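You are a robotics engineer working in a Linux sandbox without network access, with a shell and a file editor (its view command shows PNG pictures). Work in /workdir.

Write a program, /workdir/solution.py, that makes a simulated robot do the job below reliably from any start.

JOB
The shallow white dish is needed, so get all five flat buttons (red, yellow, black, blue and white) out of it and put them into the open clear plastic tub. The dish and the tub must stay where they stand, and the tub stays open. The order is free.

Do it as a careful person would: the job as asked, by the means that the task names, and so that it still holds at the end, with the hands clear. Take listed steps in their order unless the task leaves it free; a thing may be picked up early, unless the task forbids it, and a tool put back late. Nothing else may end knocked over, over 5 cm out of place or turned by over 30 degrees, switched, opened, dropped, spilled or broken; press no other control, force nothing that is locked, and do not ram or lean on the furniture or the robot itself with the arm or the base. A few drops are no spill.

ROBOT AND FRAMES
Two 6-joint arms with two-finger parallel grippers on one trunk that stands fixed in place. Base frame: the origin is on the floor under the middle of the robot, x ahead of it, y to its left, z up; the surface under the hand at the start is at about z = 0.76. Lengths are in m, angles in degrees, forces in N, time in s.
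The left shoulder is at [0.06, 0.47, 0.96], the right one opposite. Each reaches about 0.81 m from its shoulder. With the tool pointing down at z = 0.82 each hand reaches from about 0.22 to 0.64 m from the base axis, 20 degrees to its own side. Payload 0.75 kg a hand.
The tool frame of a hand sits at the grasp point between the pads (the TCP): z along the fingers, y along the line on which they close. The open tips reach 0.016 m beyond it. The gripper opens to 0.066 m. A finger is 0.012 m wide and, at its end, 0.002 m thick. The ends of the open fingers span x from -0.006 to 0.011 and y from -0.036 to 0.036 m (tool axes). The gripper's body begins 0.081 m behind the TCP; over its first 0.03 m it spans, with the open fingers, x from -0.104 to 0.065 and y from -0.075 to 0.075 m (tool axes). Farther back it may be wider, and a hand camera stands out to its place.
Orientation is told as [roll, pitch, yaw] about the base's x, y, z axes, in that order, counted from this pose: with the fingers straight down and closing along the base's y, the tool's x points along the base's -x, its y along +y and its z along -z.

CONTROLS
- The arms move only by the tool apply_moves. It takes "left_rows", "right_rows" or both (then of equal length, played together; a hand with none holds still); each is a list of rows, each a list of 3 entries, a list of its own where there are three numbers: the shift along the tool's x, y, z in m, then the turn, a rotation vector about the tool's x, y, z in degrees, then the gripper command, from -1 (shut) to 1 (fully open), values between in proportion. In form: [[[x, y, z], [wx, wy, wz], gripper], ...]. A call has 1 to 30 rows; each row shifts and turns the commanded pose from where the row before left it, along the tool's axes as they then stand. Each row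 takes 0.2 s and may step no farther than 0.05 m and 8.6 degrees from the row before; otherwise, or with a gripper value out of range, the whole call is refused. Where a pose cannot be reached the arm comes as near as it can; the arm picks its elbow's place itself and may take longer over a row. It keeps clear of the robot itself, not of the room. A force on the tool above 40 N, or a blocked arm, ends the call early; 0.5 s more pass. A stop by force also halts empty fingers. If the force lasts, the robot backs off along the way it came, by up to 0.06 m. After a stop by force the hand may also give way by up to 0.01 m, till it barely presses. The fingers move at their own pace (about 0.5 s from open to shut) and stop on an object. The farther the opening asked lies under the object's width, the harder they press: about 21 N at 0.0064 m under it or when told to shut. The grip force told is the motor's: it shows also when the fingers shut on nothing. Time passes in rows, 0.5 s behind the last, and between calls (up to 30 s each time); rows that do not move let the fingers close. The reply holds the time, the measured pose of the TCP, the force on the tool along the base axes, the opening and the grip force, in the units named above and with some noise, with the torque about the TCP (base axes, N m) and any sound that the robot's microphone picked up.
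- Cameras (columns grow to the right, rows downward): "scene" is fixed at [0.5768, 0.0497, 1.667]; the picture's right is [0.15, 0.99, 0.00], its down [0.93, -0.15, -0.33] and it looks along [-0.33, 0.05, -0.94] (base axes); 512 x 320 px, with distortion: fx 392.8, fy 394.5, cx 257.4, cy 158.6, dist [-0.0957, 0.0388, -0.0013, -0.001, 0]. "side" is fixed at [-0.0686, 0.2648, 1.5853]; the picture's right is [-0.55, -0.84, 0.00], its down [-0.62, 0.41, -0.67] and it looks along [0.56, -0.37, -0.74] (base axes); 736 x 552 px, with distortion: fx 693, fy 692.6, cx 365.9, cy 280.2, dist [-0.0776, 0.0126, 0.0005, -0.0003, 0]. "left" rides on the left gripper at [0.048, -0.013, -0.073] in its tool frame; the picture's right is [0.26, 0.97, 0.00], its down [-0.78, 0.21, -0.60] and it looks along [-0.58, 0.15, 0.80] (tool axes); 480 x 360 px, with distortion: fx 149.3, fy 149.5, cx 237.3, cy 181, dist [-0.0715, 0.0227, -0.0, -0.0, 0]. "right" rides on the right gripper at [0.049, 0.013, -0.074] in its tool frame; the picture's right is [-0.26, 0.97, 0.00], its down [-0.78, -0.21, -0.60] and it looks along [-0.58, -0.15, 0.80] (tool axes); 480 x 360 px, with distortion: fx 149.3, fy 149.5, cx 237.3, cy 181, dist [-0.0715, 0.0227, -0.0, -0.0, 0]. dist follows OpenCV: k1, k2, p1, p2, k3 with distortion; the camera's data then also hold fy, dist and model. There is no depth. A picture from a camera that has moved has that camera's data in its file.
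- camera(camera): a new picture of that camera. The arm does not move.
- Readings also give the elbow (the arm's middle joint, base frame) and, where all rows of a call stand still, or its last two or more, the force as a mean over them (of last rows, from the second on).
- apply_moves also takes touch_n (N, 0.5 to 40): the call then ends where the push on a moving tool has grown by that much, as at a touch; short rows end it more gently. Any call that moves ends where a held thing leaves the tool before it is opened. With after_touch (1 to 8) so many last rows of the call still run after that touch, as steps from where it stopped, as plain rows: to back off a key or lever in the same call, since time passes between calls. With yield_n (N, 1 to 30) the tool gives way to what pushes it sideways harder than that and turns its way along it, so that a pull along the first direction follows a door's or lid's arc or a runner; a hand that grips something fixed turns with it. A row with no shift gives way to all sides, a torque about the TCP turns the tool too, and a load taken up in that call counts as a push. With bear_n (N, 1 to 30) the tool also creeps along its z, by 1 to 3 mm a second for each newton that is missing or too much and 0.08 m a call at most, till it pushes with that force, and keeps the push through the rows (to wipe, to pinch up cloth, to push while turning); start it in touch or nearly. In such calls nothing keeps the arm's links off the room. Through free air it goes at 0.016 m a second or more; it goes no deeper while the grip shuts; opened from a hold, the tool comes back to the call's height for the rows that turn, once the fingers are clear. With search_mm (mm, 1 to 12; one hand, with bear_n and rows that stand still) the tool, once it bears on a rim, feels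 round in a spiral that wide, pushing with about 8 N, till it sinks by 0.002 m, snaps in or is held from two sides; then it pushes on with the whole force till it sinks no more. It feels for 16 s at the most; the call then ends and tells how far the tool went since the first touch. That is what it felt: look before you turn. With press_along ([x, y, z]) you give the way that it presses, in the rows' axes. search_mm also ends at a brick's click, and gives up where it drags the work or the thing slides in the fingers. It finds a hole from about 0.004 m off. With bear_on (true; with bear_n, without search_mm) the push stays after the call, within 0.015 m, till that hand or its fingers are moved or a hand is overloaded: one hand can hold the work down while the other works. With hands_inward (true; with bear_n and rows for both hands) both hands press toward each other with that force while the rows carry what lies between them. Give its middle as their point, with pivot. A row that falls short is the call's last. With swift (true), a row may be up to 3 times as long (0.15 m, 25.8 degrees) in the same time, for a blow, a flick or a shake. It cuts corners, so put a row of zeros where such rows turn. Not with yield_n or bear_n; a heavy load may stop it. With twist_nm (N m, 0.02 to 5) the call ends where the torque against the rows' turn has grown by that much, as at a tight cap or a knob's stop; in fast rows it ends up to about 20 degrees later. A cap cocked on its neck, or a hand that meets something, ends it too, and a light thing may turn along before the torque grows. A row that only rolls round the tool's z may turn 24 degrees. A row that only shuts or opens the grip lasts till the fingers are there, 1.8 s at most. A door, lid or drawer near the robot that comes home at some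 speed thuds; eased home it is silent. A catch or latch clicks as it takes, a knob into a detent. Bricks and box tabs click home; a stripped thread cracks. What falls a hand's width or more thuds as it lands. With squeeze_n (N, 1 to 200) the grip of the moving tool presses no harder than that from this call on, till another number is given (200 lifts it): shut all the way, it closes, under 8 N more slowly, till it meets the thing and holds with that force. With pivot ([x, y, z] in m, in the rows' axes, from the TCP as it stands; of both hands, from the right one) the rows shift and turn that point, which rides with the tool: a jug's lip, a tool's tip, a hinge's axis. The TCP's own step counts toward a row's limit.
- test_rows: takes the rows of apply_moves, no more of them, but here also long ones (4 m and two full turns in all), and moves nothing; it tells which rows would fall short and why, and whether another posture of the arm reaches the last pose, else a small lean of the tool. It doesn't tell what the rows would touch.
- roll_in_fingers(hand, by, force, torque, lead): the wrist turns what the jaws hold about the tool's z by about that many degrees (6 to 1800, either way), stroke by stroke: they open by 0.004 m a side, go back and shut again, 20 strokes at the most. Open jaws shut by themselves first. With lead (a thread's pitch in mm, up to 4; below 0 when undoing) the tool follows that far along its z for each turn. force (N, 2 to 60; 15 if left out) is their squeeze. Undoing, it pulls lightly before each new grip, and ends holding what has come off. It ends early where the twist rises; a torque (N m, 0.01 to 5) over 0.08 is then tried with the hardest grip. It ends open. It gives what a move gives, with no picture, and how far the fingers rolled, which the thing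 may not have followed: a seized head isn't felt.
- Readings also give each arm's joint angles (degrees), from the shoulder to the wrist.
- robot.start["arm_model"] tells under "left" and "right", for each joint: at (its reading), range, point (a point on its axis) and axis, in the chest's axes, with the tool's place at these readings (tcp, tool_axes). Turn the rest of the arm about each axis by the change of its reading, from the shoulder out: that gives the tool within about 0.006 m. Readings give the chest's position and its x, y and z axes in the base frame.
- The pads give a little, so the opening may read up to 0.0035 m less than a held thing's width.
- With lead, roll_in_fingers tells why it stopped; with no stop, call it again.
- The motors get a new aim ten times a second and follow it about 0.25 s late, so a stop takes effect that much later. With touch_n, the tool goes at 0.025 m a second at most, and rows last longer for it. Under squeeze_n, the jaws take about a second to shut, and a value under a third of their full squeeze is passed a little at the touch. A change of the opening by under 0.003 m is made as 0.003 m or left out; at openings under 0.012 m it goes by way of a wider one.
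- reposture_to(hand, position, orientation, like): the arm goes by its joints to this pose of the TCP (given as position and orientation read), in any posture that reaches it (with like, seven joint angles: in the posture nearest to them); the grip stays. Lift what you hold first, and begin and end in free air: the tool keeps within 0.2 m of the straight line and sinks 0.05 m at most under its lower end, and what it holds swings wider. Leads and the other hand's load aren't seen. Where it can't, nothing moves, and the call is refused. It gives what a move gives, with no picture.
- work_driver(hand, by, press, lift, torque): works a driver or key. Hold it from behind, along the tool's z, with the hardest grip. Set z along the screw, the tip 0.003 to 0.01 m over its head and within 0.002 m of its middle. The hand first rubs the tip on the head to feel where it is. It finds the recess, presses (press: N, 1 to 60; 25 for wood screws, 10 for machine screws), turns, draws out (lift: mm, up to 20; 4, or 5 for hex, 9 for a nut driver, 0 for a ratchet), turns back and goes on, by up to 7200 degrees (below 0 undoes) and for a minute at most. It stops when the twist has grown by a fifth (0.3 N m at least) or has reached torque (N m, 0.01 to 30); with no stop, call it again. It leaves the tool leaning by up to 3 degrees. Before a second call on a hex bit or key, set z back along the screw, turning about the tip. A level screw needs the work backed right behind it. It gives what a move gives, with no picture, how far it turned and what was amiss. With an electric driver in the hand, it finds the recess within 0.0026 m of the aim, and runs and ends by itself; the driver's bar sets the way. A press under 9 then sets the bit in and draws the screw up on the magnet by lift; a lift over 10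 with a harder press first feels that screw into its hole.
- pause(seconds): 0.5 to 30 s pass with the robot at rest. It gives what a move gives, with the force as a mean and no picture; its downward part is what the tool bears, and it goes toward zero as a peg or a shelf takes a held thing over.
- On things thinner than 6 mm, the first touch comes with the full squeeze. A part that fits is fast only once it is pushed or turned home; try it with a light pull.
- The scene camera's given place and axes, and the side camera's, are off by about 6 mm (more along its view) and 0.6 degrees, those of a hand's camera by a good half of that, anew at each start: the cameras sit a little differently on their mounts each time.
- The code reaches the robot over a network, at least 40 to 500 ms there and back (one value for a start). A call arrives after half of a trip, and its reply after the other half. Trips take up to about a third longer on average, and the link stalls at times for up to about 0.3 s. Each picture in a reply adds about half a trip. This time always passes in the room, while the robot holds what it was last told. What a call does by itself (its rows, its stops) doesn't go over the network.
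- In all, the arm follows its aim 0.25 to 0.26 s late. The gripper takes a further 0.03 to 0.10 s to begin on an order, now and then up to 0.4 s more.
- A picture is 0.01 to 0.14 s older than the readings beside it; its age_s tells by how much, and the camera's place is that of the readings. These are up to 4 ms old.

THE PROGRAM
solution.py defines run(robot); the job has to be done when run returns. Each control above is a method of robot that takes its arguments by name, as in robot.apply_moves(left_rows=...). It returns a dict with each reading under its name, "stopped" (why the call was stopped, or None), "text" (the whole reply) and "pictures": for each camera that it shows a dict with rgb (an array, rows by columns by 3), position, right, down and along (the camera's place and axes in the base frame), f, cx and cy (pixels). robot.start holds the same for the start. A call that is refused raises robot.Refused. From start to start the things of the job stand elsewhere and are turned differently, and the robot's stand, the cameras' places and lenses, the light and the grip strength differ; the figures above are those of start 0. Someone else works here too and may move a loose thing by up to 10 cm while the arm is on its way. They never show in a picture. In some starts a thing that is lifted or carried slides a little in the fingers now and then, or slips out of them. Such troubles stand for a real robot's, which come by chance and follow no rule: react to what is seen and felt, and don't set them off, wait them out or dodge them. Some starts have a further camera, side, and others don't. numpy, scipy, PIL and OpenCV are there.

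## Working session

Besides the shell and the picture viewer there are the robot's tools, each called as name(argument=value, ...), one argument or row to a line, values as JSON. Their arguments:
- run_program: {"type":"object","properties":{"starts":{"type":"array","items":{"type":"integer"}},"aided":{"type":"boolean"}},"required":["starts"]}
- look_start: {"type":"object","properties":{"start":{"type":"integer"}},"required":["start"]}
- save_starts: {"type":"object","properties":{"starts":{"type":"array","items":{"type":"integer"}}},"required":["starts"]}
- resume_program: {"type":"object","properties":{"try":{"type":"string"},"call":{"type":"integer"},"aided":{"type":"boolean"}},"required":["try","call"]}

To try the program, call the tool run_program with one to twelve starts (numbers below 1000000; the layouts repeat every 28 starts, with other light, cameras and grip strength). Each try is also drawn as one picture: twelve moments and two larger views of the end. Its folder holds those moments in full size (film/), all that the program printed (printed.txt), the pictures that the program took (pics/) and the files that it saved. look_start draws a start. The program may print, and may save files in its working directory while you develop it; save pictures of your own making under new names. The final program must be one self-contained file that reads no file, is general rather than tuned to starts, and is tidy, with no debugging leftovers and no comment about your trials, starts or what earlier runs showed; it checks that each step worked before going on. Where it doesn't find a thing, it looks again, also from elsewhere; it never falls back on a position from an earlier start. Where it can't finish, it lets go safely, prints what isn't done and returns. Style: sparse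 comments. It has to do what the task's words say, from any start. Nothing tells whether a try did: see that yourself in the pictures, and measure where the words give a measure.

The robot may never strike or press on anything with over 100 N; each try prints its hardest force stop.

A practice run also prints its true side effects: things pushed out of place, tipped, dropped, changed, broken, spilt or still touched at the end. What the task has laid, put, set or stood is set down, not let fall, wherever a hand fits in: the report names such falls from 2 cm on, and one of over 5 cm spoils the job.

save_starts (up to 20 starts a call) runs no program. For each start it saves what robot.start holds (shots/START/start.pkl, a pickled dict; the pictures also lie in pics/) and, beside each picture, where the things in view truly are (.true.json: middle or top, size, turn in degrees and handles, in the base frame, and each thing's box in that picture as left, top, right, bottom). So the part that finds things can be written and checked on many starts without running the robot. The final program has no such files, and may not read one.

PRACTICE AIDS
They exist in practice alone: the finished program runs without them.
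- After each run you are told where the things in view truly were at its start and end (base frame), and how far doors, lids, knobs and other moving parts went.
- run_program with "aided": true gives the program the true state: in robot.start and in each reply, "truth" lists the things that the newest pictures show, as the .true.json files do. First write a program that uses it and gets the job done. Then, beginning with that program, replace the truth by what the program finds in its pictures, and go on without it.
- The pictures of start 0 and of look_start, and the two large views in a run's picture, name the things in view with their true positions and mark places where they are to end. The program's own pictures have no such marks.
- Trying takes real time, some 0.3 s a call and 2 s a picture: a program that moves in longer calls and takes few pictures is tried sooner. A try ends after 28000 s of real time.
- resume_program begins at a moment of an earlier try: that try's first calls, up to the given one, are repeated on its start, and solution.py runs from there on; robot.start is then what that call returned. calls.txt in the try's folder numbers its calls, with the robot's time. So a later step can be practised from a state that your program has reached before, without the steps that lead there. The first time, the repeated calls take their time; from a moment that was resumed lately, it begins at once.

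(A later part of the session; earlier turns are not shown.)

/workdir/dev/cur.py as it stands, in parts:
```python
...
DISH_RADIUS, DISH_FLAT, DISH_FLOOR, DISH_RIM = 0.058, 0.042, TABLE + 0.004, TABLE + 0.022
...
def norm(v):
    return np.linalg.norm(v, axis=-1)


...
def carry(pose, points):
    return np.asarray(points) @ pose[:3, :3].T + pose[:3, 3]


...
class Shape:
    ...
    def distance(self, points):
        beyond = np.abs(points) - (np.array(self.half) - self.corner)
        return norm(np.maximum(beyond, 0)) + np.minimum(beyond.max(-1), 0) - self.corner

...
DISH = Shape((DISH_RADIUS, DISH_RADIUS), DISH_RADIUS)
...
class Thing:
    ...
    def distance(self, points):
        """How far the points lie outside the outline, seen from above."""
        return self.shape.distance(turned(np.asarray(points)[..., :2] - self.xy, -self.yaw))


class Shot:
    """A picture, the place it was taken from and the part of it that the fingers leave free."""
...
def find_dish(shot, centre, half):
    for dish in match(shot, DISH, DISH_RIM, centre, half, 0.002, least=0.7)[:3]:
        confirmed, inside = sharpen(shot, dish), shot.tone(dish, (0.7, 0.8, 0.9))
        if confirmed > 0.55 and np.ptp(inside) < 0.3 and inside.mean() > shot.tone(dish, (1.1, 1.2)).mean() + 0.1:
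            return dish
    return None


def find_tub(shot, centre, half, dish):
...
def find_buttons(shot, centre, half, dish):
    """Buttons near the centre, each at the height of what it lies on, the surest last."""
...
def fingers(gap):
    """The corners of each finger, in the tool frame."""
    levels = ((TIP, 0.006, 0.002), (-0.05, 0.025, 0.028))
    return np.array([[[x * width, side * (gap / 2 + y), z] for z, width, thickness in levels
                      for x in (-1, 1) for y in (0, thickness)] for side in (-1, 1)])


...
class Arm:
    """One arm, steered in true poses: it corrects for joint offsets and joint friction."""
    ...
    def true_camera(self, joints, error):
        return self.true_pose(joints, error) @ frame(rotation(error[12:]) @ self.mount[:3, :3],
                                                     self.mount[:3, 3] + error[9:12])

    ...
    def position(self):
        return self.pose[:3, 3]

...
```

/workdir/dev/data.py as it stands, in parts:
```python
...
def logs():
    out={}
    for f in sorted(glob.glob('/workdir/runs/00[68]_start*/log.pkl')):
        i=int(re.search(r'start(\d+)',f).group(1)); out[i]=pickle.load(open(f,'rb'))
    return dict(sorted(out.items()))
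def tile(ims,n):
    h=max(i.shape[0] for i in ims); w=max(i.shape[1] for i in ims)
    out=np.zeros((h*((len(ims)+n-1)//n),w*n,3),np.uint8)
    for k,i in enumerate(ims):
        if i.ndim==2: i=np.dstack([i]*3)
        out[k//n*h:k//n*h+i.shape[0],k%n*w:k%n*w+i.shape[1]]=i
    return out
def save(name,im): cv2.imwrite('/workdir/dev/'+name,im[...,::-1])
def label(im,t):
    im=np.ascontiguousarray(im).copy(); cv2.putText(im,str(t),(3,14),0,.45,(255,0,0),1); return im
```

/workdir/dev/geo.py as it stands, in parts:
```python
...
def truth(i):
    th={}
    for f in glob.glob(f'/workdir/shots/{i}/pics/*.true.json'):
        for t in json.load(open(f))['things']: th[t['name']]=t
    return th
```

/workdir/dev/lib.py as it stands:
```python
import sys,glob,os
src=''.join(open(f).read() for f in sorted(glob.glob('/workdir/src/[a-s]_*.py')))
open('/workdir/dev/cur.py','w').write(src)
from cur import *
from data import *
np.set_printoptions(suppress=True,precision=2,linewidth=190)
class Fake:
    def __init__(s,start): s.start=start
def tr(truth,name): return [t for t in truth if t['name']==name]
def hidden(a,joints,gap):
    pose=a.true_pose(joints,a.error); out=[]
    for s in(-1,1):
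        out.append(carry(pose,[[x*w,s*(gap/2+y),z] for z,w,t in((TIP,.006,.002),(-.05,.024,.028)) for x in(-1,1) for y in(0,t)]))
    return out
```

```bash
cd /workdir && ls runs/010_start1 runs/010_start3 && cut -c1-200 runs/010_start3/log.txt | head -120
```

```text
runs/010_start1:
calls.txt
film
film.png
log.txt
pics
printed.txt
shots.pkl
solution.py

runs/010_start3:
calls.txt
film
film.png
log.txt
pics
printed.txt
shots.pkl
solution.py
[2 c1] move r to [280.0, -400.0, 1000.0] yaw 0 lean 0 err [1.5, 0.9, 4.7] rot [0.9, -1.4, 0.1] gap 66.0 F [10.0, 4.4, 5.9]  
[5 c2] move l to [280.0, 400.0, 1000.0] yaw 0 lean 0 err [-2.5, 0.7, 3.8] rot [-1.2, -1.2, -0.1] gap 66.0 F [10.9, -5.9, 6.5]  
[5 c3] survey True dish [378.6, -12.1] tub [317.0, -192.1] done set()
[10 c4] move r to [378.6, -12.1, 927.0] yaw 55 lean 0 err [-1.2, 0.2, -1.3] rot [0.0, -0.1, -0.1] gap 31.1 F [-15.8, -24.4, -5.2]  
[10 c5] shot 0
[10 c5] look white[399.8, 23.1]0.52 yellow[387.2, -19.2]0.97 red[364.1, -2.5]0.97 blue[372.8, 23.3]0.98 black[408.8, -3.6]0.98
[13 c6] move r to [354.0, 5.0, 927.0] yaw -5 lean 0 err [-0.6, 0.4, -0.3] rot [-0.2, 0.0, 0.4] gap 31.1 F [-15.5, -26.2, -5.9]  
[13 c7] shot 1
[13 c7] look white[400.7, 18.7]0.68 yellow[388.2, -23.0]0.94 blue[373.6, 19.7]0.97 black[410.2, -8.0]0.97 red[365.1, -6.5]0.98
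[18 c8] move r to [403.2, -29.2, 927.0] yaw 115 lean 0 err [-0.3, 0.3, 1.8] rot [0.1, -0.2, 0.3] gap 31.1 F [-9.7, -11.3, -1.0]  
[18 c9] shot 2
[18 c9] look white[395.9, 23.9]0.61 yellow[383.0, -19.1]0.93 red[360.8, -1.7]0.96 blue[369.7, 24.4]0.97 black[405.3, -2.0]0.98
[21 c10] move r to [378.6, -12.1, 927.0] yaw 55 lean 0 err [-1.1, 0.6, -2.0] rot [-0.2, 0.3, 0.2] gap 31.1 F [-5.5, -9.3, -0.8]  
[21 c11] shot 3
[21 c11] look white[399.6, 23.7]0.68 yellow[386.7, -19.6]0.97 blue[372.7, 23.6]0.97 red[364.0, -2.5]0.97 black[408.7, -3.6]0.99
[21 c11] calibrate r n15 j [0.0, 0.1, 0.1, 1.2, 0.9, -1.3] s [0.0, 0.0, -0.3, 3.0, 0.3, 0.2] [-0.0, 0.1, -0.0] rms 0.38
[21 c11] calibrate ==== right (array([ 0.37858515, -0.01208922]),) -> True tub [317.0, -192.1] 0.82 0.987
[25 c12] move r to [396.0, -6.9, 927.0] yaw 75 lean 0 err [0.6, 0.5, -0.7] rot [-0.5, 0.2, -0.1] gap 36.1 F [-0.6, -1.1, 3.3]  
[27 c13] move r to [396.0, -6.9, 825.0] yaw 75 lean 0 err [-1.5, -1.3, -9.0] rot [-0.6, 0.6, 0.2] gap 36.1 F [5.1, 6.4, 4.3]  
[27 c14] shot 4
[27 c14] calibrate r n18 j [0.0, 0.2, 0.1, 1.9, 0.0, -1.4] s [0.0, 0.0, -0.2, 3.2, 0.4, 0.3] [-0.1, -0.0, -0.0] rms 0.40
[27 c14] look white[386.6, 21.7]0.53 yellow[373.5, -15.8]0.97 black[394.9, -0.0]0.97 red[350.5, 0.2]0.97
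[30 c15] move r to [394.9, -0.0, 793.0] yaw 75 lean 0 err [-2.3, 0.5, -9.7] rot [-0.5, 0.7, 0.1] gap 36.1 F [-14.5, -20.9, 3.0]  
[30 c16] shot 5
[30 c16] calibrate r n21 j [0.0, 0.2, 0.1, 1.9, 0.0, -1.4] s [0.0, -0.0, -0.2, 3.2, 0.4, 0.3] [-0.1, -0.0, -0.0] rms 0.40
[30 c16] look white[386.0, 25.9]0.47 black[395.1, -0.1]0.94 yellow[372.5, -15.6]0.96 red[350.6, 0.2]0.97
[32 c17] move r to [395.1, -0.1, 793.0] yaw 75 lean 0 err [-1.1, 0.7, -9.5] rot [-0.3, 0.4, 0.1] gap 28.1 F [15.5, 23.8, -3.5]  
[32 c18] shot 6
[32 c18] calibrate r n24 j [0.0, 0.2, 0.2, 1.9, 0.0, -1.4] s [-0.0, -0.0, -0.2, 3.1, 0.4, 0.3] [-0.1, -0.1, -0.0] rms 0.40
[32 c18] look white[385.8, 25.6]0.49 black[394.9, -0.2]0.95 yellow[373.3, -16.4]0.96 red[350.6, 0.1]0.96
[34 c19] move r to [394.9, -0.2, 793.0] yaw 75 lean 0 err [-0.4, -0.3, -1.5] rot [-0.2, 0.3, 0.1] gap 36.1 F [17.0, 25.2, -6.5]  
[34 c20] shot 7
[34 c20] calibrate r n27 j [0.0, 0.2, 0.1, 1.9, 0.0, -1.4] s [0.0, -0.0, -0.2, 3.2, 0.4, 0.3] [-0.1, -0.1, -0.0] rms 0.39
[34 c20] look white[386.4, 25.9]0.49 black[394.8, -0.1]0.95 red[350.3, 0.3]0.96 yellow[373.6, -16.9]0.97
[36 c21] move r to [394.8, -0.1, 787.0] yaw 75 lean 0 err [-0.3, -1.5, 0.8] rot [-0.4, 0.1, -0.1] gap 36.1 F [3.4, 4.1, 4.5]  
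[38 c22] grip r gap 35.9 at [394.9, -1.0, 779.6] 0.0 F [1.2, 1.8, 6.8] {'rows': 6, 'bear_n': 2} 
[39 c23] grip r gap 20.5 at [395.1, -0.9, 778.3] 25.2 F [3.3, 4.5, 8.1] {} 
[41 c24] move r to [395.1, -0.9, 823.3] yaw 75 lean 0 err [-1.8, -2.7, -13.5] rot [-0.6, 0.4, -0.1] gap 20.5 F [-2.5, -2.5, -7.6]  
[41 c24] calibrate r n27 j [0.0, 0.2, 0.1, 1.9, -0.0, -1.4] s [-0.0, -0.0, -0.1, 3.2, 0.5, 0.5] [-0.1, -0.0, -0.0] rms 0.39
[41 c24] pick ==== right ('black',) -> True tub [317.0, -192.1] 0.82 0.987
[45 c25] move r to [317.0, -192.1, 927.0] yaw -15 lean 0 err [1.1, -0.3, 8.4] rot [0.7, -0.5, 0.5] gap 20.5 F [10.1, 13.0, 0.6]  
[45 c26] shot 8
[49 c27] move r to [315.5, -175.7, 927.0] yaw 76 lean 0 err [0.1, -0.7, 2.4] rot [0.1, -0.2, -0.7] gap 20.5 F [-8.9, -11.1, -2.5]  
[49 c28] shot 9
[52 c29] move r to [313.9, -174.6, 810.0] yaw 76 lean 0 err [-0.9, 1.5, 0.0] rot [0.0, -0.1, 0.4] gap 20.5 F [2.7, 2.2, 5.8]  
[54 c30] grip r gap 29.4 at [312.9, -173.0, 809.9] 0.1 F [-0.9, -0.1, -0.9] {} 
[56 c31] move r to [312.9, -173.0, 927.0] yaw 76 lean 0 err [-1.2, -0.9, 3.6] rot [0.5, -0.2, 0.3] gap 29.4 F [-0.3, -0.5, -9.5]  
[56 c31] deliver ==== right ('black',) -> True tub [313.9, -174.6] 0.83 1.009
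[59 c32] move r to [280.0, -400.0, 1000.0] yaw 0 lean 0 err [1.8, 1.6, 6.7] rot [0.9, -1.3, 0.2] gap 29.4 F [10.4, 4.1, 2.5]  
[59 c33] survey True dish [378.7, -12.1] tub [317.0, -192.0] done {'black'}
[65 c34] move r to [378.7, -12.1, 927.0] yaw 55 lean 0 err [-0.6, -1.2, -7.2] rot [-0.5, 0.6, 0.1] gap 29.4 F [-17.0, -24.4, -6.7]  
[65 c35] shot 10
[65 c35] look white[384.9, 26.5]0.70 yellow[374.1, -15.7]0.97 red[350.7, 0.6]0.98 blue[358.7, 26.5]0.98
[69 c36] move r to [373.8, -15.0, 927.0] yaw 112 lean 5 err [-0.5, 1.3, -4.5] rot [-0.3, 0.2, 0.1] gap 36.3 F [-15.8, -25.1, -5.0]  
[71 c37] move r to [373.8, -15.0, 825.5] yaw 112 lean 5 err [-2.4, -1.1, -3.3] rot [0.0, 0.3, -0.1] gap 36.3 F [2.7, 5.5, 5.0]  
[71 c38] shot 11
[71 c38] calibrate r n29 j [0.0, 0.2, 0.0, 1.8, 0.3, -1.5] s [-0.0, -0.0, -0.1, 4.2, -0.1, 0.6] [-0.2, -0.3, -0.0] rms 0.41
[71 c38] look white[384.6, 26.4]0.51 yellow[373.1, -18.3]0.94 blue[358.6, 24.9]0.97
[74 c39] move r to [373.1, -18.3, 927.0] yaw 105 lean 0 err [0.5, 0.3, -5.3] rot [-0.7, 0.4, -0.1] gap 31.5 F [18.3, 27.3, 2.8]  
[76 c40] move r to [373.1, -18.3, 825.0] yaw 105 lean 0 err [0.2, 1.0, 1.4] rot [0.3, -0.0, -0.1] gap 31.5 F [3.9, 5.7, 6.2]  
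[76 c41] shot 12
[76 c41] calibrate r n31 j [0.0, 0.2, 0.1, 1.7, 0.3, -1.5] s [0.0, -0.0, -0.1, 4.4, -0.3, 0.7] [-0.2, -0.3, -0.0] rms 0.40
[76 c41] look white[385.5, 24.6]0.55 yellow[373.1, -18.4]0.94 blue[359.1, 24.6]0.96
[78 c42] move r to [373.1, -18.4, 793.0] yaw 105 lean 0 err [-1.3, -0.6, 0.4] rot [0.3, 0.1, 0.1] gap 31.5 F [2.5, 4.5, 5.1]  
[78 c43] shot 13
[78 c43] calibrate r n33 j [0.0, 0.2, 0.1, 1.7, 0.3, -1.5] s [0.0, -0.0, -0.0, 4.4, -0.3, 0.7] [-0.2, -0.3, -0.0] rms 0.39
[78 c43] look white[385.5, 23.9]0.48 yellow[372.9, -18.8]0.93 blue[359.1, 24.7]0.93
[81 c44] move r to [372.9, -18.8, 793.0] yaw 105 lean 0 err [-2.6, -1.4, -3.5] rot [-0.6, 0.6, 0.2] gap 28.3 F [-13.4, -20.7, 1.6]  
[81 c45] shot 14
[81 c45] calibrate r n35 j [0.0, 0.2, 0.1, 1.7, 0.3, -1.5] s [0.0, -0.0, -0.0, 4.3, -0.4, 0.9] [-0.2, -0.3, -0.0] rms 0.39
[81 c45] look yellow[373.2, -18.2]0.91 blue[359.4, 24.6]0.93
[83 c46] move r to [373.0, -17.4, 793.5] yaw 105 lean 5 err [-2.5, -0.2, -3.9] rot [-0.4, 0.6, 0.1] gap 31.5 F [-14.4, -23.2, 1.4]  
[83 c47] shot 15
[83 c47] calibrate r n37 j [0.0, 0.2, 0.2, 1.6, 0.3, -1.5] s [-0.0, -0.0, 0.1, 4.4, -0.5, 1.3] [-0.3, -0.4, -0.0] rms 0.39
[83 c47] look white[385.8, 23.6]0.45 yellow[372.8, -19.7]0.92 blue[359.2, 23.3]0.93
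[86 c48] move r to [372.6, -19.0, 793.5] yaw 105 lean 5 err [-2.1, 0.8, -3.2] rot [-0.6, 0.5, 0.2] gap 28.3 F [3.2, 6.1, -4.8]  
[86 c49] shot 16
[86 c49] calibrate r n39 j [0.0, 0.2, 0.2, 1.6, 0.3, -1.5] s [0.0, -0.0, 0.1, 4.4, -0.5, 1.3] [-0.3, -0.4, -0.0] rms 0.38
[86 c49] look white[385.7, 22.4]0.45 yellow[372.8, -20.4]0.92 blue[359.1, 23.4]0.93
[88 c50] move r to [372.4, -18.9, 784.8] yaw 105 lean 10 err [-1.0, 1.5, 0.2] rot [0.1, 0.2, 0.2] gap 28.3 F [-14.1, -26.0, 2.2]  
[90 c51] grip r gap 28.3 at [372.5, -15.7, 778.3] 0.1 F [4.6, 6.1, 5.4] {'rows': 6, 'bear_n': 2} 
[92 c52] grip r gap 20.5 at [372.6, -16.0, 777.8] 25.6 F [-3.5, -4.6, 5.9] {} 
[93 c53] move r to [372.6, -16.0, 822.8] yaw 105 lean 10 err [-2.4, -3.3, -14.0] rot [-1.1, 0.7, -0.0] gap 20.5 F [-0.8, -3.2, -8.5]  
[93 c53] calibrate r n39 j [0.0, 0.1, 0.2, 1.5, 0.4, -1.5] s [-0.0, -0.0, 0.9, 4.5, -0.6, 2.3] [-0.3, -0.4, -0.0] rms 0.38
[93 c53] pick ==== right ('yellow',) -> True tub [317.0, -192.0] 0.83 0.986
[100 c54] move r to [317.0, -192.0, 927.0] yaw -15 lean 0 err [0.8, 0.1, 7.6] rot [1.0, -0.5, 0.0] gap 20.5 F [10.2, 12.2, 0.7]  
[100 c55] shot 17
[102 c56] move r to [314.2, -179.1, 927.0] yaw -14 lean 0 err [-0.3, -0.9, 3.7] rot [0.4, -0.3, -0.3] gap 20.5 F [-8.4, -11.2, -3.2]  
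[102 c57] shot 18
[105 c58] move r to [314.2, -179.3, 810.0] yaw -14 lean 0 err [0.3, -0.7, 0.2] rot [-0.4, 0.0, -0.0] gap 20.5 F [3.9, 3.3, 6.6]  
[107 c59] grip r gap 29.4 at [314.6, -180.1, 810.2] 0.1 F [-1.7, -2.5, -0.5] {} 
[109 c60] move r to [314.6, -180.1, 927.0] yaw -14 lean 0 err [-1.4, 0.1, 2.9] rot [0.5, -0.1, 0.4] gap 29.4 F [-2.2, -0.2, -9.5]  
[109 c60] deliver ==== right ('yellow',) -> True tub [314.2, -179.3] 0.77 1.000
[111 c61] move r to [280.0, -400.0, 1000.0] yaw 0 lean 0 err [-0.0, 0.9, 6.1] rot [0.8, -1.4, -0.2] gap 29.4 F [10.4, 5.1, 2.3]  
[111 c62] survey True dish [378.6, -12.1] tub [317.1, -192.0] done {'yellow', 'black'}
[117 c63] move r to [378.6, -12.1, 927.0] yaw 55 lean 0 err [0.6, -0.4, -3.7] rot [-0.2, 0.0, 0.3] gap 29.4 F [-16.9, -24.4, -6.4]  
[117 c64] shot 19
[117 c64] look white[385.4, 22.3]0.53 blue[359.4, 22.6]0.97 red[351.3, -3.5]0.97
[120 c65] move r to [351.9, -3.0, 927.0] yaw 38 lean 5 err [-0.2, -0.7, -2.9] rot [-0.4, 0.1, 0.1] gap 36.6 F [-17.9, -28.0, -6.4]  
[122 c66] move r to [351.9, -3.0, 825.5] yaw 38 lean 5 err [-2.2, -0.8, -2.4] rot [-0.3, 0.3, -0.0] gap 36.6 F [0.7, 1.1, 4.9]  
[122 c67] shot 20
[122 c67] calibrate r n41 j [0.0, 0.1, 0.2, 1.6, 0.4, -1.6] s [-0.0, 0.0, 0.8, 4.5, -0.4, 2.3] [-0.2, -0.4, -0.0] rms 0.38
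[122 c67] look white[385.0, 22.2]0.66 red[351.0, -4.0]0.97
[124 c68] move r to [351.6, -3.5, 793.5] yaw 38 lean 5 err [-1.6, -0.9, -2.1] rot [-0.3, 0.4, 0.2] gap 36.6 F [-0.2, 0.2, 5.0]  
[124 c69] shot 21
[124 c69] calibrate r n43 j [0.0, 0.1, 0.2, 1.5, 0.5, -1.6] s [-0.0, 0.0, 0.8, 4.6, -0.4, 2.4] [-0.2, -0.4, -0.0] rms 0.37
[124 c69] look white[385.2, 21.8]0.74 red[351.6, -4.1]0.96
[127 c70] move r to [352.8, -3.1, 793.8] yaw 37 lean 10 err [-1.3, 0.1, -1.4] rot [0.2, 0.3, -0.1] gap 36.6 F [-16.9, -25.8, 1.1]  
[127 c71] shot 22
[127 c71] calibrate r n45 j [0.0, 0.1, 0.2, 1.5, 0.4, -1.6] s [-0.0, 0.0, 0.7, 4.6, -0.4, 2.4] [-0.2, -0.4, -0.0] rms 0.37
[127 c71] look white[385.2, 22.0]0.68 red[351.2, -4.4]0.96
[130 c72] move r to [352.5, -3.5, 784.8] yaw 37 lean 10 err [1.4, 2.4, 1.0] rot [0.5, -0.2, -0.1] gap 36.6 F [-13.1, -18.2, 2.5]  
[132 c73] grip r gap 36.3 at [354.3, -0.9, 778.3] 0.1 F [-5.2, -6.1, 5.1] {'rows': 6, 'bear_n': 2} 
[133 c74] grip r gap 20.5 at [355.1, -1.3, 778.0] 24.5 F [-14.5, -24.2, 5.1] {} 
[135 c75] move r to [355.1, -1.3, 823.0] yaw 37 lean 9 err [-1.4, -2.4, -11.2] rot [-0.9, 0.7, 0.3] gap 20.5 F [-3.3, -4.6, -8.3]  
[135 c75] calibrate r n45 j [0.0, 0.1, 0.2, 1.5, 0.4, -1.6] s [-0.0, 0.0, 1.3, 4.7, -0.5, 3.2] [-0.2, -0.4, -0.0] rms 0.37
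[135 c75] pick ==== right ('red',) -> True tub [317.1, -192.0] 0.83 0.987
[140 c76] move r to [317.1, -192.0, 927.0] yaw -15 lean 0 err [-1.1, 0.8, 7.8] rot [0.9, -0.7, -0.2] gap 20.5 F [10.8, 12.4, 1.4]  
[140 c77] shot 23
[142 c78] move r to [314.1, -179.6, 927.0] yaw -14 lean 0 err [-0.7, -0.3, 5.0] rot [0.3, -0.3, -0.4] gap 20.5 F [-9.4, -11.9, -2.8]  
```

```bash
cd /workdir && cat dev/data.py dev/geo.py dev/t8.py; python - <<'E'
import sys; sys.path.insert(0,'dev')
from geo import *
for i in range(28):
    t=truth(i)
    print(i, t if i==0 else '')
E
```

```text
import pickle,glob,re,numpy as np,cv2
def logs():
    out={}
    for f in sorted(glob.glob('/workdir/runs/00[68]_start*/log.pkl')):
        i=int(re.search(r'start(\d+)',f).group(1)); out[i]=pickle.load(open(f,'rb'))
    return dict(sorted(out.items()))
def tile(ims,n):
    h=max(i.shape[0] for i in ims); w=max(i.shape[1] for i in ims)
    out=np.zeros((h*((len(ims)+n-1)//n),w*n,3),np.uint8)
    for k,i in enumerate(ims):
        if i.ndim==2: i=np.dstack([i]*3)
        out[k//n*h:k//n*h+i.shape[0],k%n*w:k%n*w+i.shape[1]]=i
    return out
def save(name,im): cv2.imwrite('/workdir/dev/'+name,im[...,::-1])
def label(im,t):
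    im=np.ascontiguousarray(im).copy(); cv2.putText(im,str(t),(3,14),0,.45,(255,0,0),1); return im
import numpy as np, cv2, pickle, json, glob
from scipy.spatial.transform import Rotation as Rot
R0=np.diag([-1.,1.,-1.])
def rot(rpy): return Rot.from_euler('xyz',rpy,degrees=True).as_matrix()@R0
def axes(p):
    A=np.array([p['right'],p['down'],p['along']],float); u,_,v=np.linalg.svd(A); return u@v
def projc(p,Q):
    x=Q[...,0]/Q[...,2]; y=Q[...,1]/Q[...,2]; k1,k2,p1,p2,k3=p['dist']; r=x*x+y*y
    s=1+r*(k1+r*(k2+r*k3))
    return np.stack([p['f']*(x*s+2*p1*x*y+p2*(r+2*x*x))+p['cx'],p['fy']*(y*s+p1*(r+2*y*y)+2*p2*x*y)+p['cy']],-1)
def proj(p,P): return projc(p,(np.asarray(P)-p['position'])@axes(p).T)
def ortho(p,z,x0,x1,y0,y1,res):
    X,Y=np.meshgrid(np.arange(x1,x0,-res),np.arange(y1,y0,-res),indexing='ij')
    uv=proj(p,np.stack([X,Y,X*0+z],-1)).astype(np.float32)
    return cv2.remap(p['rgb'],uv[...,0],uv[...,1],cv2.INTER_CUBIC)
def truth(i):
    th={}
    for f in glob.glob(f'/workdir/shots/{i}/pics/*.true.json'):
        for t in json.load(open(f))['things']: th[t['name']]=t
    return th
from lib import *
import geo,time
ang=np.radians(-90+72*np.arange(5))
for i in range(28):
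    st=pickle.load(open(f'../shots/{i}/start.pkl','rb')); A=[Arm(Fake(st),n) for n in('left','right')]; T=geo.truth(i)
    if 'plastic tub' not in T: print(i,'?'); continue
    dish=Thing(DISH,np.array(T['button dish']['centre'][:2]),DISH_RIM); tub=Thing(TUB,np.array(T['plastic tub']['centre'][:2]),TUB_RIM,np.radians(T['plastic tub']['yaw']))
    msg=f"{i} {dish.xy} {tub.xy}"; t0=time.time()
    for a in A:
        B=[Thing(BUTTON,dish.xy+.0232*heading(x),.766) for x in ang]
        r=plan_release(a,tub); msg+=f" | {a.name[0]} fall "+('-' if r is None else f"{(r[2,3]-TIP-TUB_FLOOR)*1000:.0f}")
        while B:
            P=[plan_grasp(a,b.xy,dish,tub,[o for o in B if o is not b]) for b in B]
            k=int(np.argmax([-99 if p is None else p[0] for p in P]))
            if P[k] is None: msg+=' none'; break
            p=P[k]; msg+=f" {p[0]:.1f}/{np.degrees(norm(yaw_and_lean(p[1])[1])):.0f}/{p[2]*1000:.0f}"; B.pop(k)
    print(msg,f"{time.time()-t0:.0f}s")
0 {'button': {'name': 'button', 'centre': [0.444, 0.169, 0.766], 'size': [0.022, 0.021, 0.004], 'yaw': -90.0, 'tilt': 0, 'foot_top_z': [0.764, 0.768], 'box': [193, 127, 202, 135]}, 'plastic tub': {'name': 'plastic tub', 'centre': [0.383, -0.044, 0.818], 'size': [0.112, 0.12, 0.116], 'yaw': 152.0, 'tilt': 0, 'foot_top_z': [0.76, 0.876], 'box': [-3, 14, 138, 130]}, 'button dish': {'name': 'button dish', 'centre': [0.43, 0.15, 0.772], 'size': [0.116, 0.113, 0.023], 'yaw': -90.0, 'tilt': 0, 'foot_top_z': [0.76, 0.783], 'box': [167, 102, 212, 148]}, 'sewing thread': {'name': 'sewing thread', 'centre': [0.585, -0.168, 0.76], 'corners': [[0.643, -0.309, 0.76], [0.537, -0.024, 0.76], [0.537, -0.024, 0.76], [0.643, -0.309, 0.76]], 'top_z': 0.76}}
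1 
2 
3 
4 
5 
6 
7 
8 
9 
10 
11 
12 
13 
14 
15 
16 
17 
18 
19 
20 
21 
22 
23 
24 
25 
26 
27 
```

```bash
cd /workdir/dev && python - <<'E'
from lib import *
import geo, collections
names=collections.Counter()
for i in range(40):
    T=geo.truth(i); names.update(T.keys())
print(names)
st=pickle.load(open('../shots/0/start.pkl','rb')); print(st['arm_model']['left']['range'], st['arm_model']['right']['range'])
for i in range(28):
    T=geo.truth(i); print(i, np.round(T['button dish']['centre'][:2],2) if 'button dish' in T else None, np.round(T['plastic tub']['centre'][:2],2) if 'plastic tub' in T else None, end=' | ')
L=logs()
print(list(L), L[0].keys() if hasattr(L[0],'keys') else type(L[0]))
ims=[label(pickle.load(open(f'../shots/{i}/start.pkl','rb'))['pictures']['scene']['rgb'],i) for i in (0,2,3,5,7,9,11,14,20)]
save('v.png',tile(ims,3))
E
```

```text
Counter({'button': 40, 'plastic tub': 40, 'button dish': 40, 'sewing thread': 29, 'threaded needle': 16, 'pair of shorts': 4, 'handwritten list': 1})
[[-175.0, 175.0], [-104.0, 70.0], [0.0, 0.0], [2.0, 178.0], [-175.0, 175.0], [-105.0, 126.0], [-175.0, 175.0]] [[-175.0, 175.0], [-104.0, 70.0], [0.0, 0.0], [2.0, 178.0], [-175.0, 175.0], [-105.0, 126.0], [-175.0, 175.0]]
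0 [0.43 0.15] [ 0.38 -0.04] | 1 [0.43 0.15] [ 0.38 -0.11] | 2 [0.38 0.1 ] [ 0.37 -0.21] | 3 [0.38 0.  ] [ 0.32 -0.18] | 4 [0.43 0.15] [ 0.41 -0.05] | 5 [0.38 0.  ] [ 0.36 -0.17] | 6 [0.38 0.1 ] [ 0.39 -0.13] | 7 [0.43 0.15] [ 0.3  -0.03] | 8 [0.38 0.  ] [ 0.41 -0.22] | 9 [0.43 0.05] [ 0.44 -0.1 ] | 10 [0.43 0.05] [ 0.41 -0.16] | 11 [0.38 0.1 ] [ 0.4  -0.06] | 12 [0.38 0.1 ] [ 0.32 -0.09] | 13 [0.43 0.15] [ 0.31 -0.1 ] | 14 [0.43 0.15] [ 0.42 -0.08] | 15 [0.38 0.1 ] [ 0.34 -0.1 ] | 16 [0.38 0.1 ] [ 0.37 -0.11] | 17 [0.43 0.15] [ 0.4  -0.14] | 18 [0.38 0.  ] [ 0.35 -0.24] | 19 [0.48 0.2 ] [ 0.45 -0.1 ] | 20 [0.43 0.1 ] [ 0.38 -0.06] | 21 [0.43 0.05] [ 0.36 -0.1 ] | 22 [0.38 0.15] [ 0.36 -0.13] | 23 [0.38 0.1 ] [ 0.37 -0.1 ] | 24 [0.43 0.15] [ 0.37 -0.06] | 25 [0.43 0.15] [ 0.44 -0.14] | 26 [0.38 0.1 ] [ 0.34 -0.1 ] | 27 [0.43 0.05] [ 0.45 -0.17] | [0, 1, 2, 3, 5, 6, 7, 8, 9, 10, 13, 18, 19, 21] dict_keys(['start', 'log'])
```

View /workdir/dev/v.png

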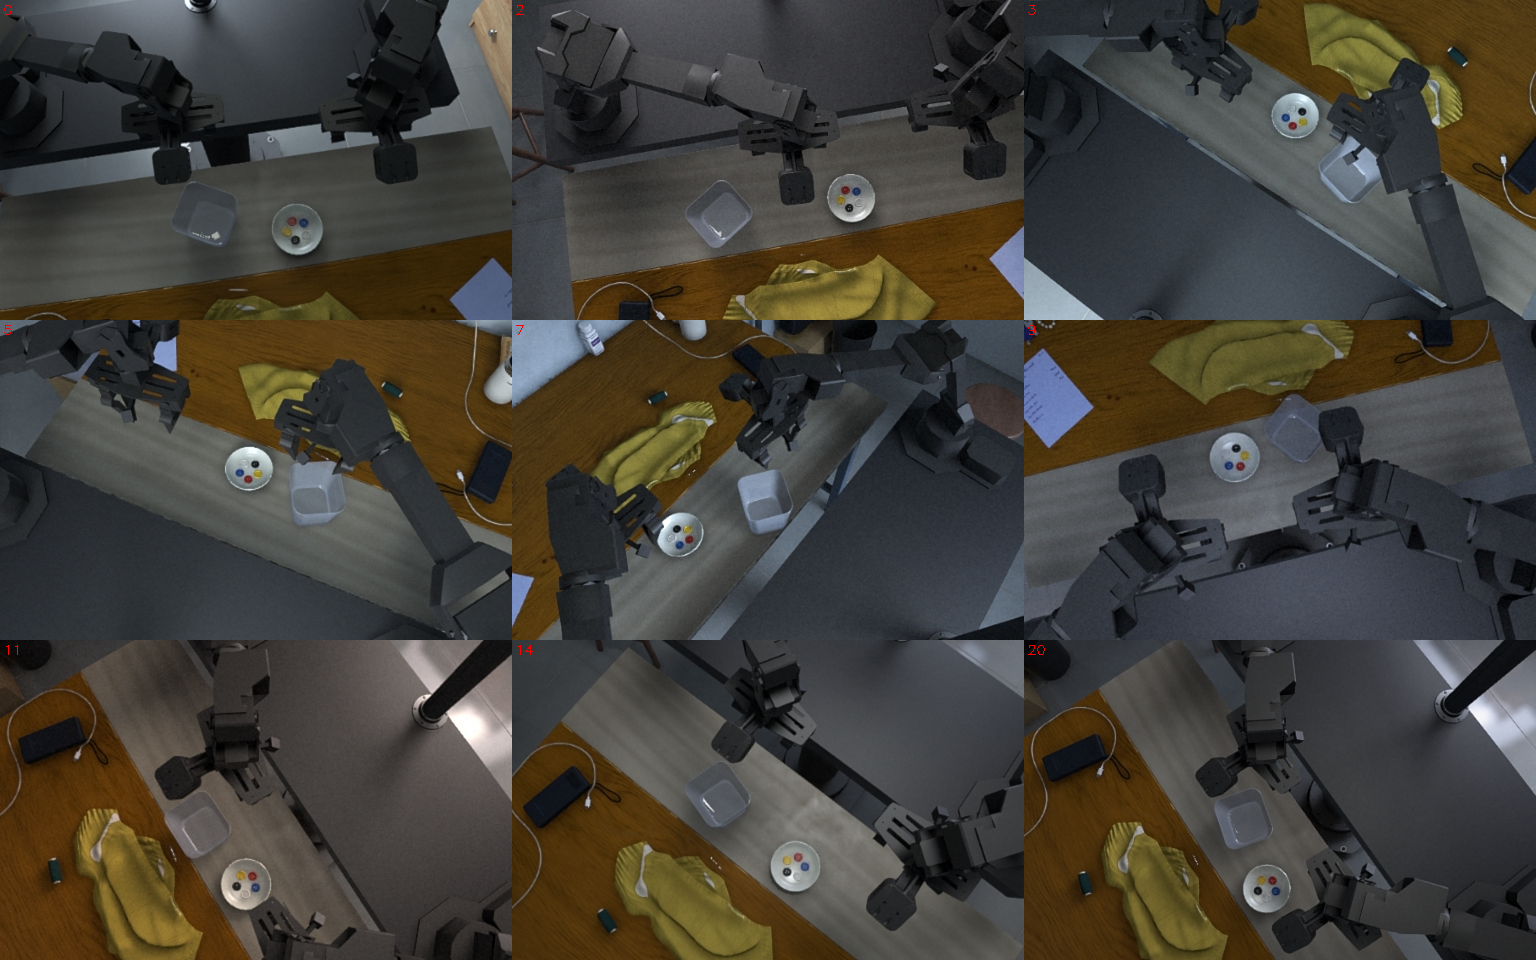

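```bash
cd /workdir/dev && cat > t10.py <<'E'
from lib import *
import time
ims=[]
for run in ('010_start1','010_start3'):
    D=pickle.load(open(f'../runs/{run}/shots.pkl','rb')); A={n:Arm(Fake(D['start']),n) for n in('left','right')}
    T0={t['name']:t for t in D['start']['truth']} if isinstance(D['start']['truth'],list) else None
    tub0=np.array(T0['plastic tub']['centre'][:2]); dish=Thing(DISH,np.array(T0['button dish']['centre'][:2]),DISH_RIM)
    for k,s in enumerate(D['shots']):
        a=A[s['hand']]; a.joints,a.error,a.gap=s['joints'],s['error'],s['gap']
        if a.position[2]<.9: continue
        shot=Shot(s['pic'],a.true_camera(a.joints,a.error),carry(a.pose,fingers(a.gap)))
        t0=time.time(); tub=find_tub(shot,tub0,.12,dish); t1=time.time(); d=find_dish(shot,dish.xy,.12)
        far=norm(a.position[:2]-tub0)
        msg=f"{run} {k} {a.name[0]} far {far*1000:.0f} tub {None if not tub else (np.round((tub.xy-tub0)*1000),round(tub.score,2))} dishfar {norm(a.position[:2]-dish.xy)*1000:.0f} {None if not d else np.round((d.xy-dish.xy)*1000)} {t1-t0:.1f}s"
        if far<.04:
            B=find_buttons(shot,tub0,.07,dish)
            n=sum(1 for t in s['truth'] if t['name']=='button' and norm(np.array(t['centre'][:2])-tub0)<.05 and t['centre'][2]<.79)
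            msg+=f" true {n} "+' '.join(f"{b.colour}{b.score:.2f}/{tub.distance(b.xy)*1000:.0f}" for b in B)
            ims.append(label(s['pic']['rgb'][120:360,100:380],f"{run[-1]} {k}"))
        if far<.04 or tub or k%3==0: print(msg)
save('v.png',tile(ims[:20],5))
E
python t10.py
```

```text
010_start1 0 l far 261 tub None dishfar 1 [4. 8.] 0.3s
010_start1 3 l far 261 tub None dishfar 2 [4. 8.] 0.3s
010_start1 9 r far 141 tub None dishfar 165 [-9. 11.] 0.3s
010_start1 14 r far 3 tub (array([ 1., -2.]), 0.79) dishfar 262 None 0.3s true 0 
010_start1 15 l far 261 tub None dishfar 1 [ -9. -10.] 0.3s
010_start1 21 r far 172 tub None dishfar 178 None 0.3s
010_start1 24 r far 7 tub (array([-1., -3.]), 0.89) dishfar 257 None 0.3s true 1 white0.94/-55
010_start1 25 r far 4 tub (array([-1., -2.]), 0.82) dishfar 266 None 0.3s true 1 white0.97/-55
010_start1 34 r far 6 tub (array([-1., -3.]), 0.86) dishfar 258 None 0.3s true 2 white0.95/-55 black0.99/-27
010_start1 35 r far 4 tub (array([-2., -3.]), 0.77) dishfar 265 None 0.3s true 2 white0.92/-55 black0.99/-27
010_start1 36 l far 261 tub None dishfar 6 [ -4. -13.] 0.3s
010_start1 43 r far 5 tub (array([-1., -2.]), 0.89) dishfar 259 None 0.3s true 3 yellow0.96/-47 black0.99/-26
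010_start1 44 r far 3 tub (array([-1., -2.]), 0.87) dishfar 265 None 0.3s true 3 yellow0.96/-46 black0.99/-26
010_start1 45 l far 262 tub None dishfar 4 [ -3. -15.] 0.2s
010_start1 53 r far 3 tub (array([-2., -2.]), 0.89) dishfar 260 None 0.3s true 4 red0.95/-41 yellow0.95/-43 black0.97/-26
010_start1 54 r far 3 tub (array([-2., -2.]), 0.79) dishfar 264 None 0.3s true 4 red0.95/-42 yellow0.96/-43 black0.98/-27
010_start1 57 l far 256 tub None dishfar 9 [ -3. -15.] 0.3s
010_start1 60 l far 261 tub None dishfar 5 [ -2. -15.] 0.3s
010_start3 0 r far 181 tub None dishfar 13 [6. 4.] 0.3s
010_start3 1 r far 192 tub (array([ 0., -5.]), 0.58) dishfar 27 [ 7. -0.] 0.3s
010_start3 3 r far 181 tub None dishfar 12 [6. 4.] 0.3s
010_start3 8 r far 9 tub (array([-3.,  7.]), 0.82) dishfar 202 [-2. 11.] 0.3s true 0 
010_start3 9 r far 6 tub (array([-4.,  8.]), 0.82) dishfar 189 None 0.3s true 0 
010_start3 17 r far 8 tub (array([-4.,  4.]), 0.74) dishfar 201 [-4.  6.] 0.3s true 1 black0.97/-55
010_start3 18 r far 5 tub (array([-4.,  4.]), 0.76) dishfar 191 [-4.  6.] 0.3s true 1 black0.98/-55
010_start3 23 r far 8 tub (array([-4.,  3.]), 0.75) dishfar 202 [-8. 11.] 0.3s true 2 yellow0.96/-55
010_start3 24 r far 5 tub (array([-4.,  3.]), 0.77) dishfar 191 [-8. 11.] 0.3s true 2 yellow0.95/-55
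010_start3 29 r far 8 tub (array([-4.,  4.]), 0.77) dishfar 201 [-5. 16.] 0.3s true 3 red0.92/-54
010_start3 30 r far 6 tub (array([-4.,  4.]), 0.76) dishfar 192 [-4. 17.] 0.3s true 3 red0.91/-54
010_start3 34 r far 10 tub (array([-4.,  4.]), 0.73) dishfar 203 [-4. 19.] 0.3s true 4 blue0.92/-54
010_start3 35 r far 3 tub (array([-4.,  4.]), 0.75) dishfar 192 [-3. 19.] 0.3s true 4 blue0.94/-54
```

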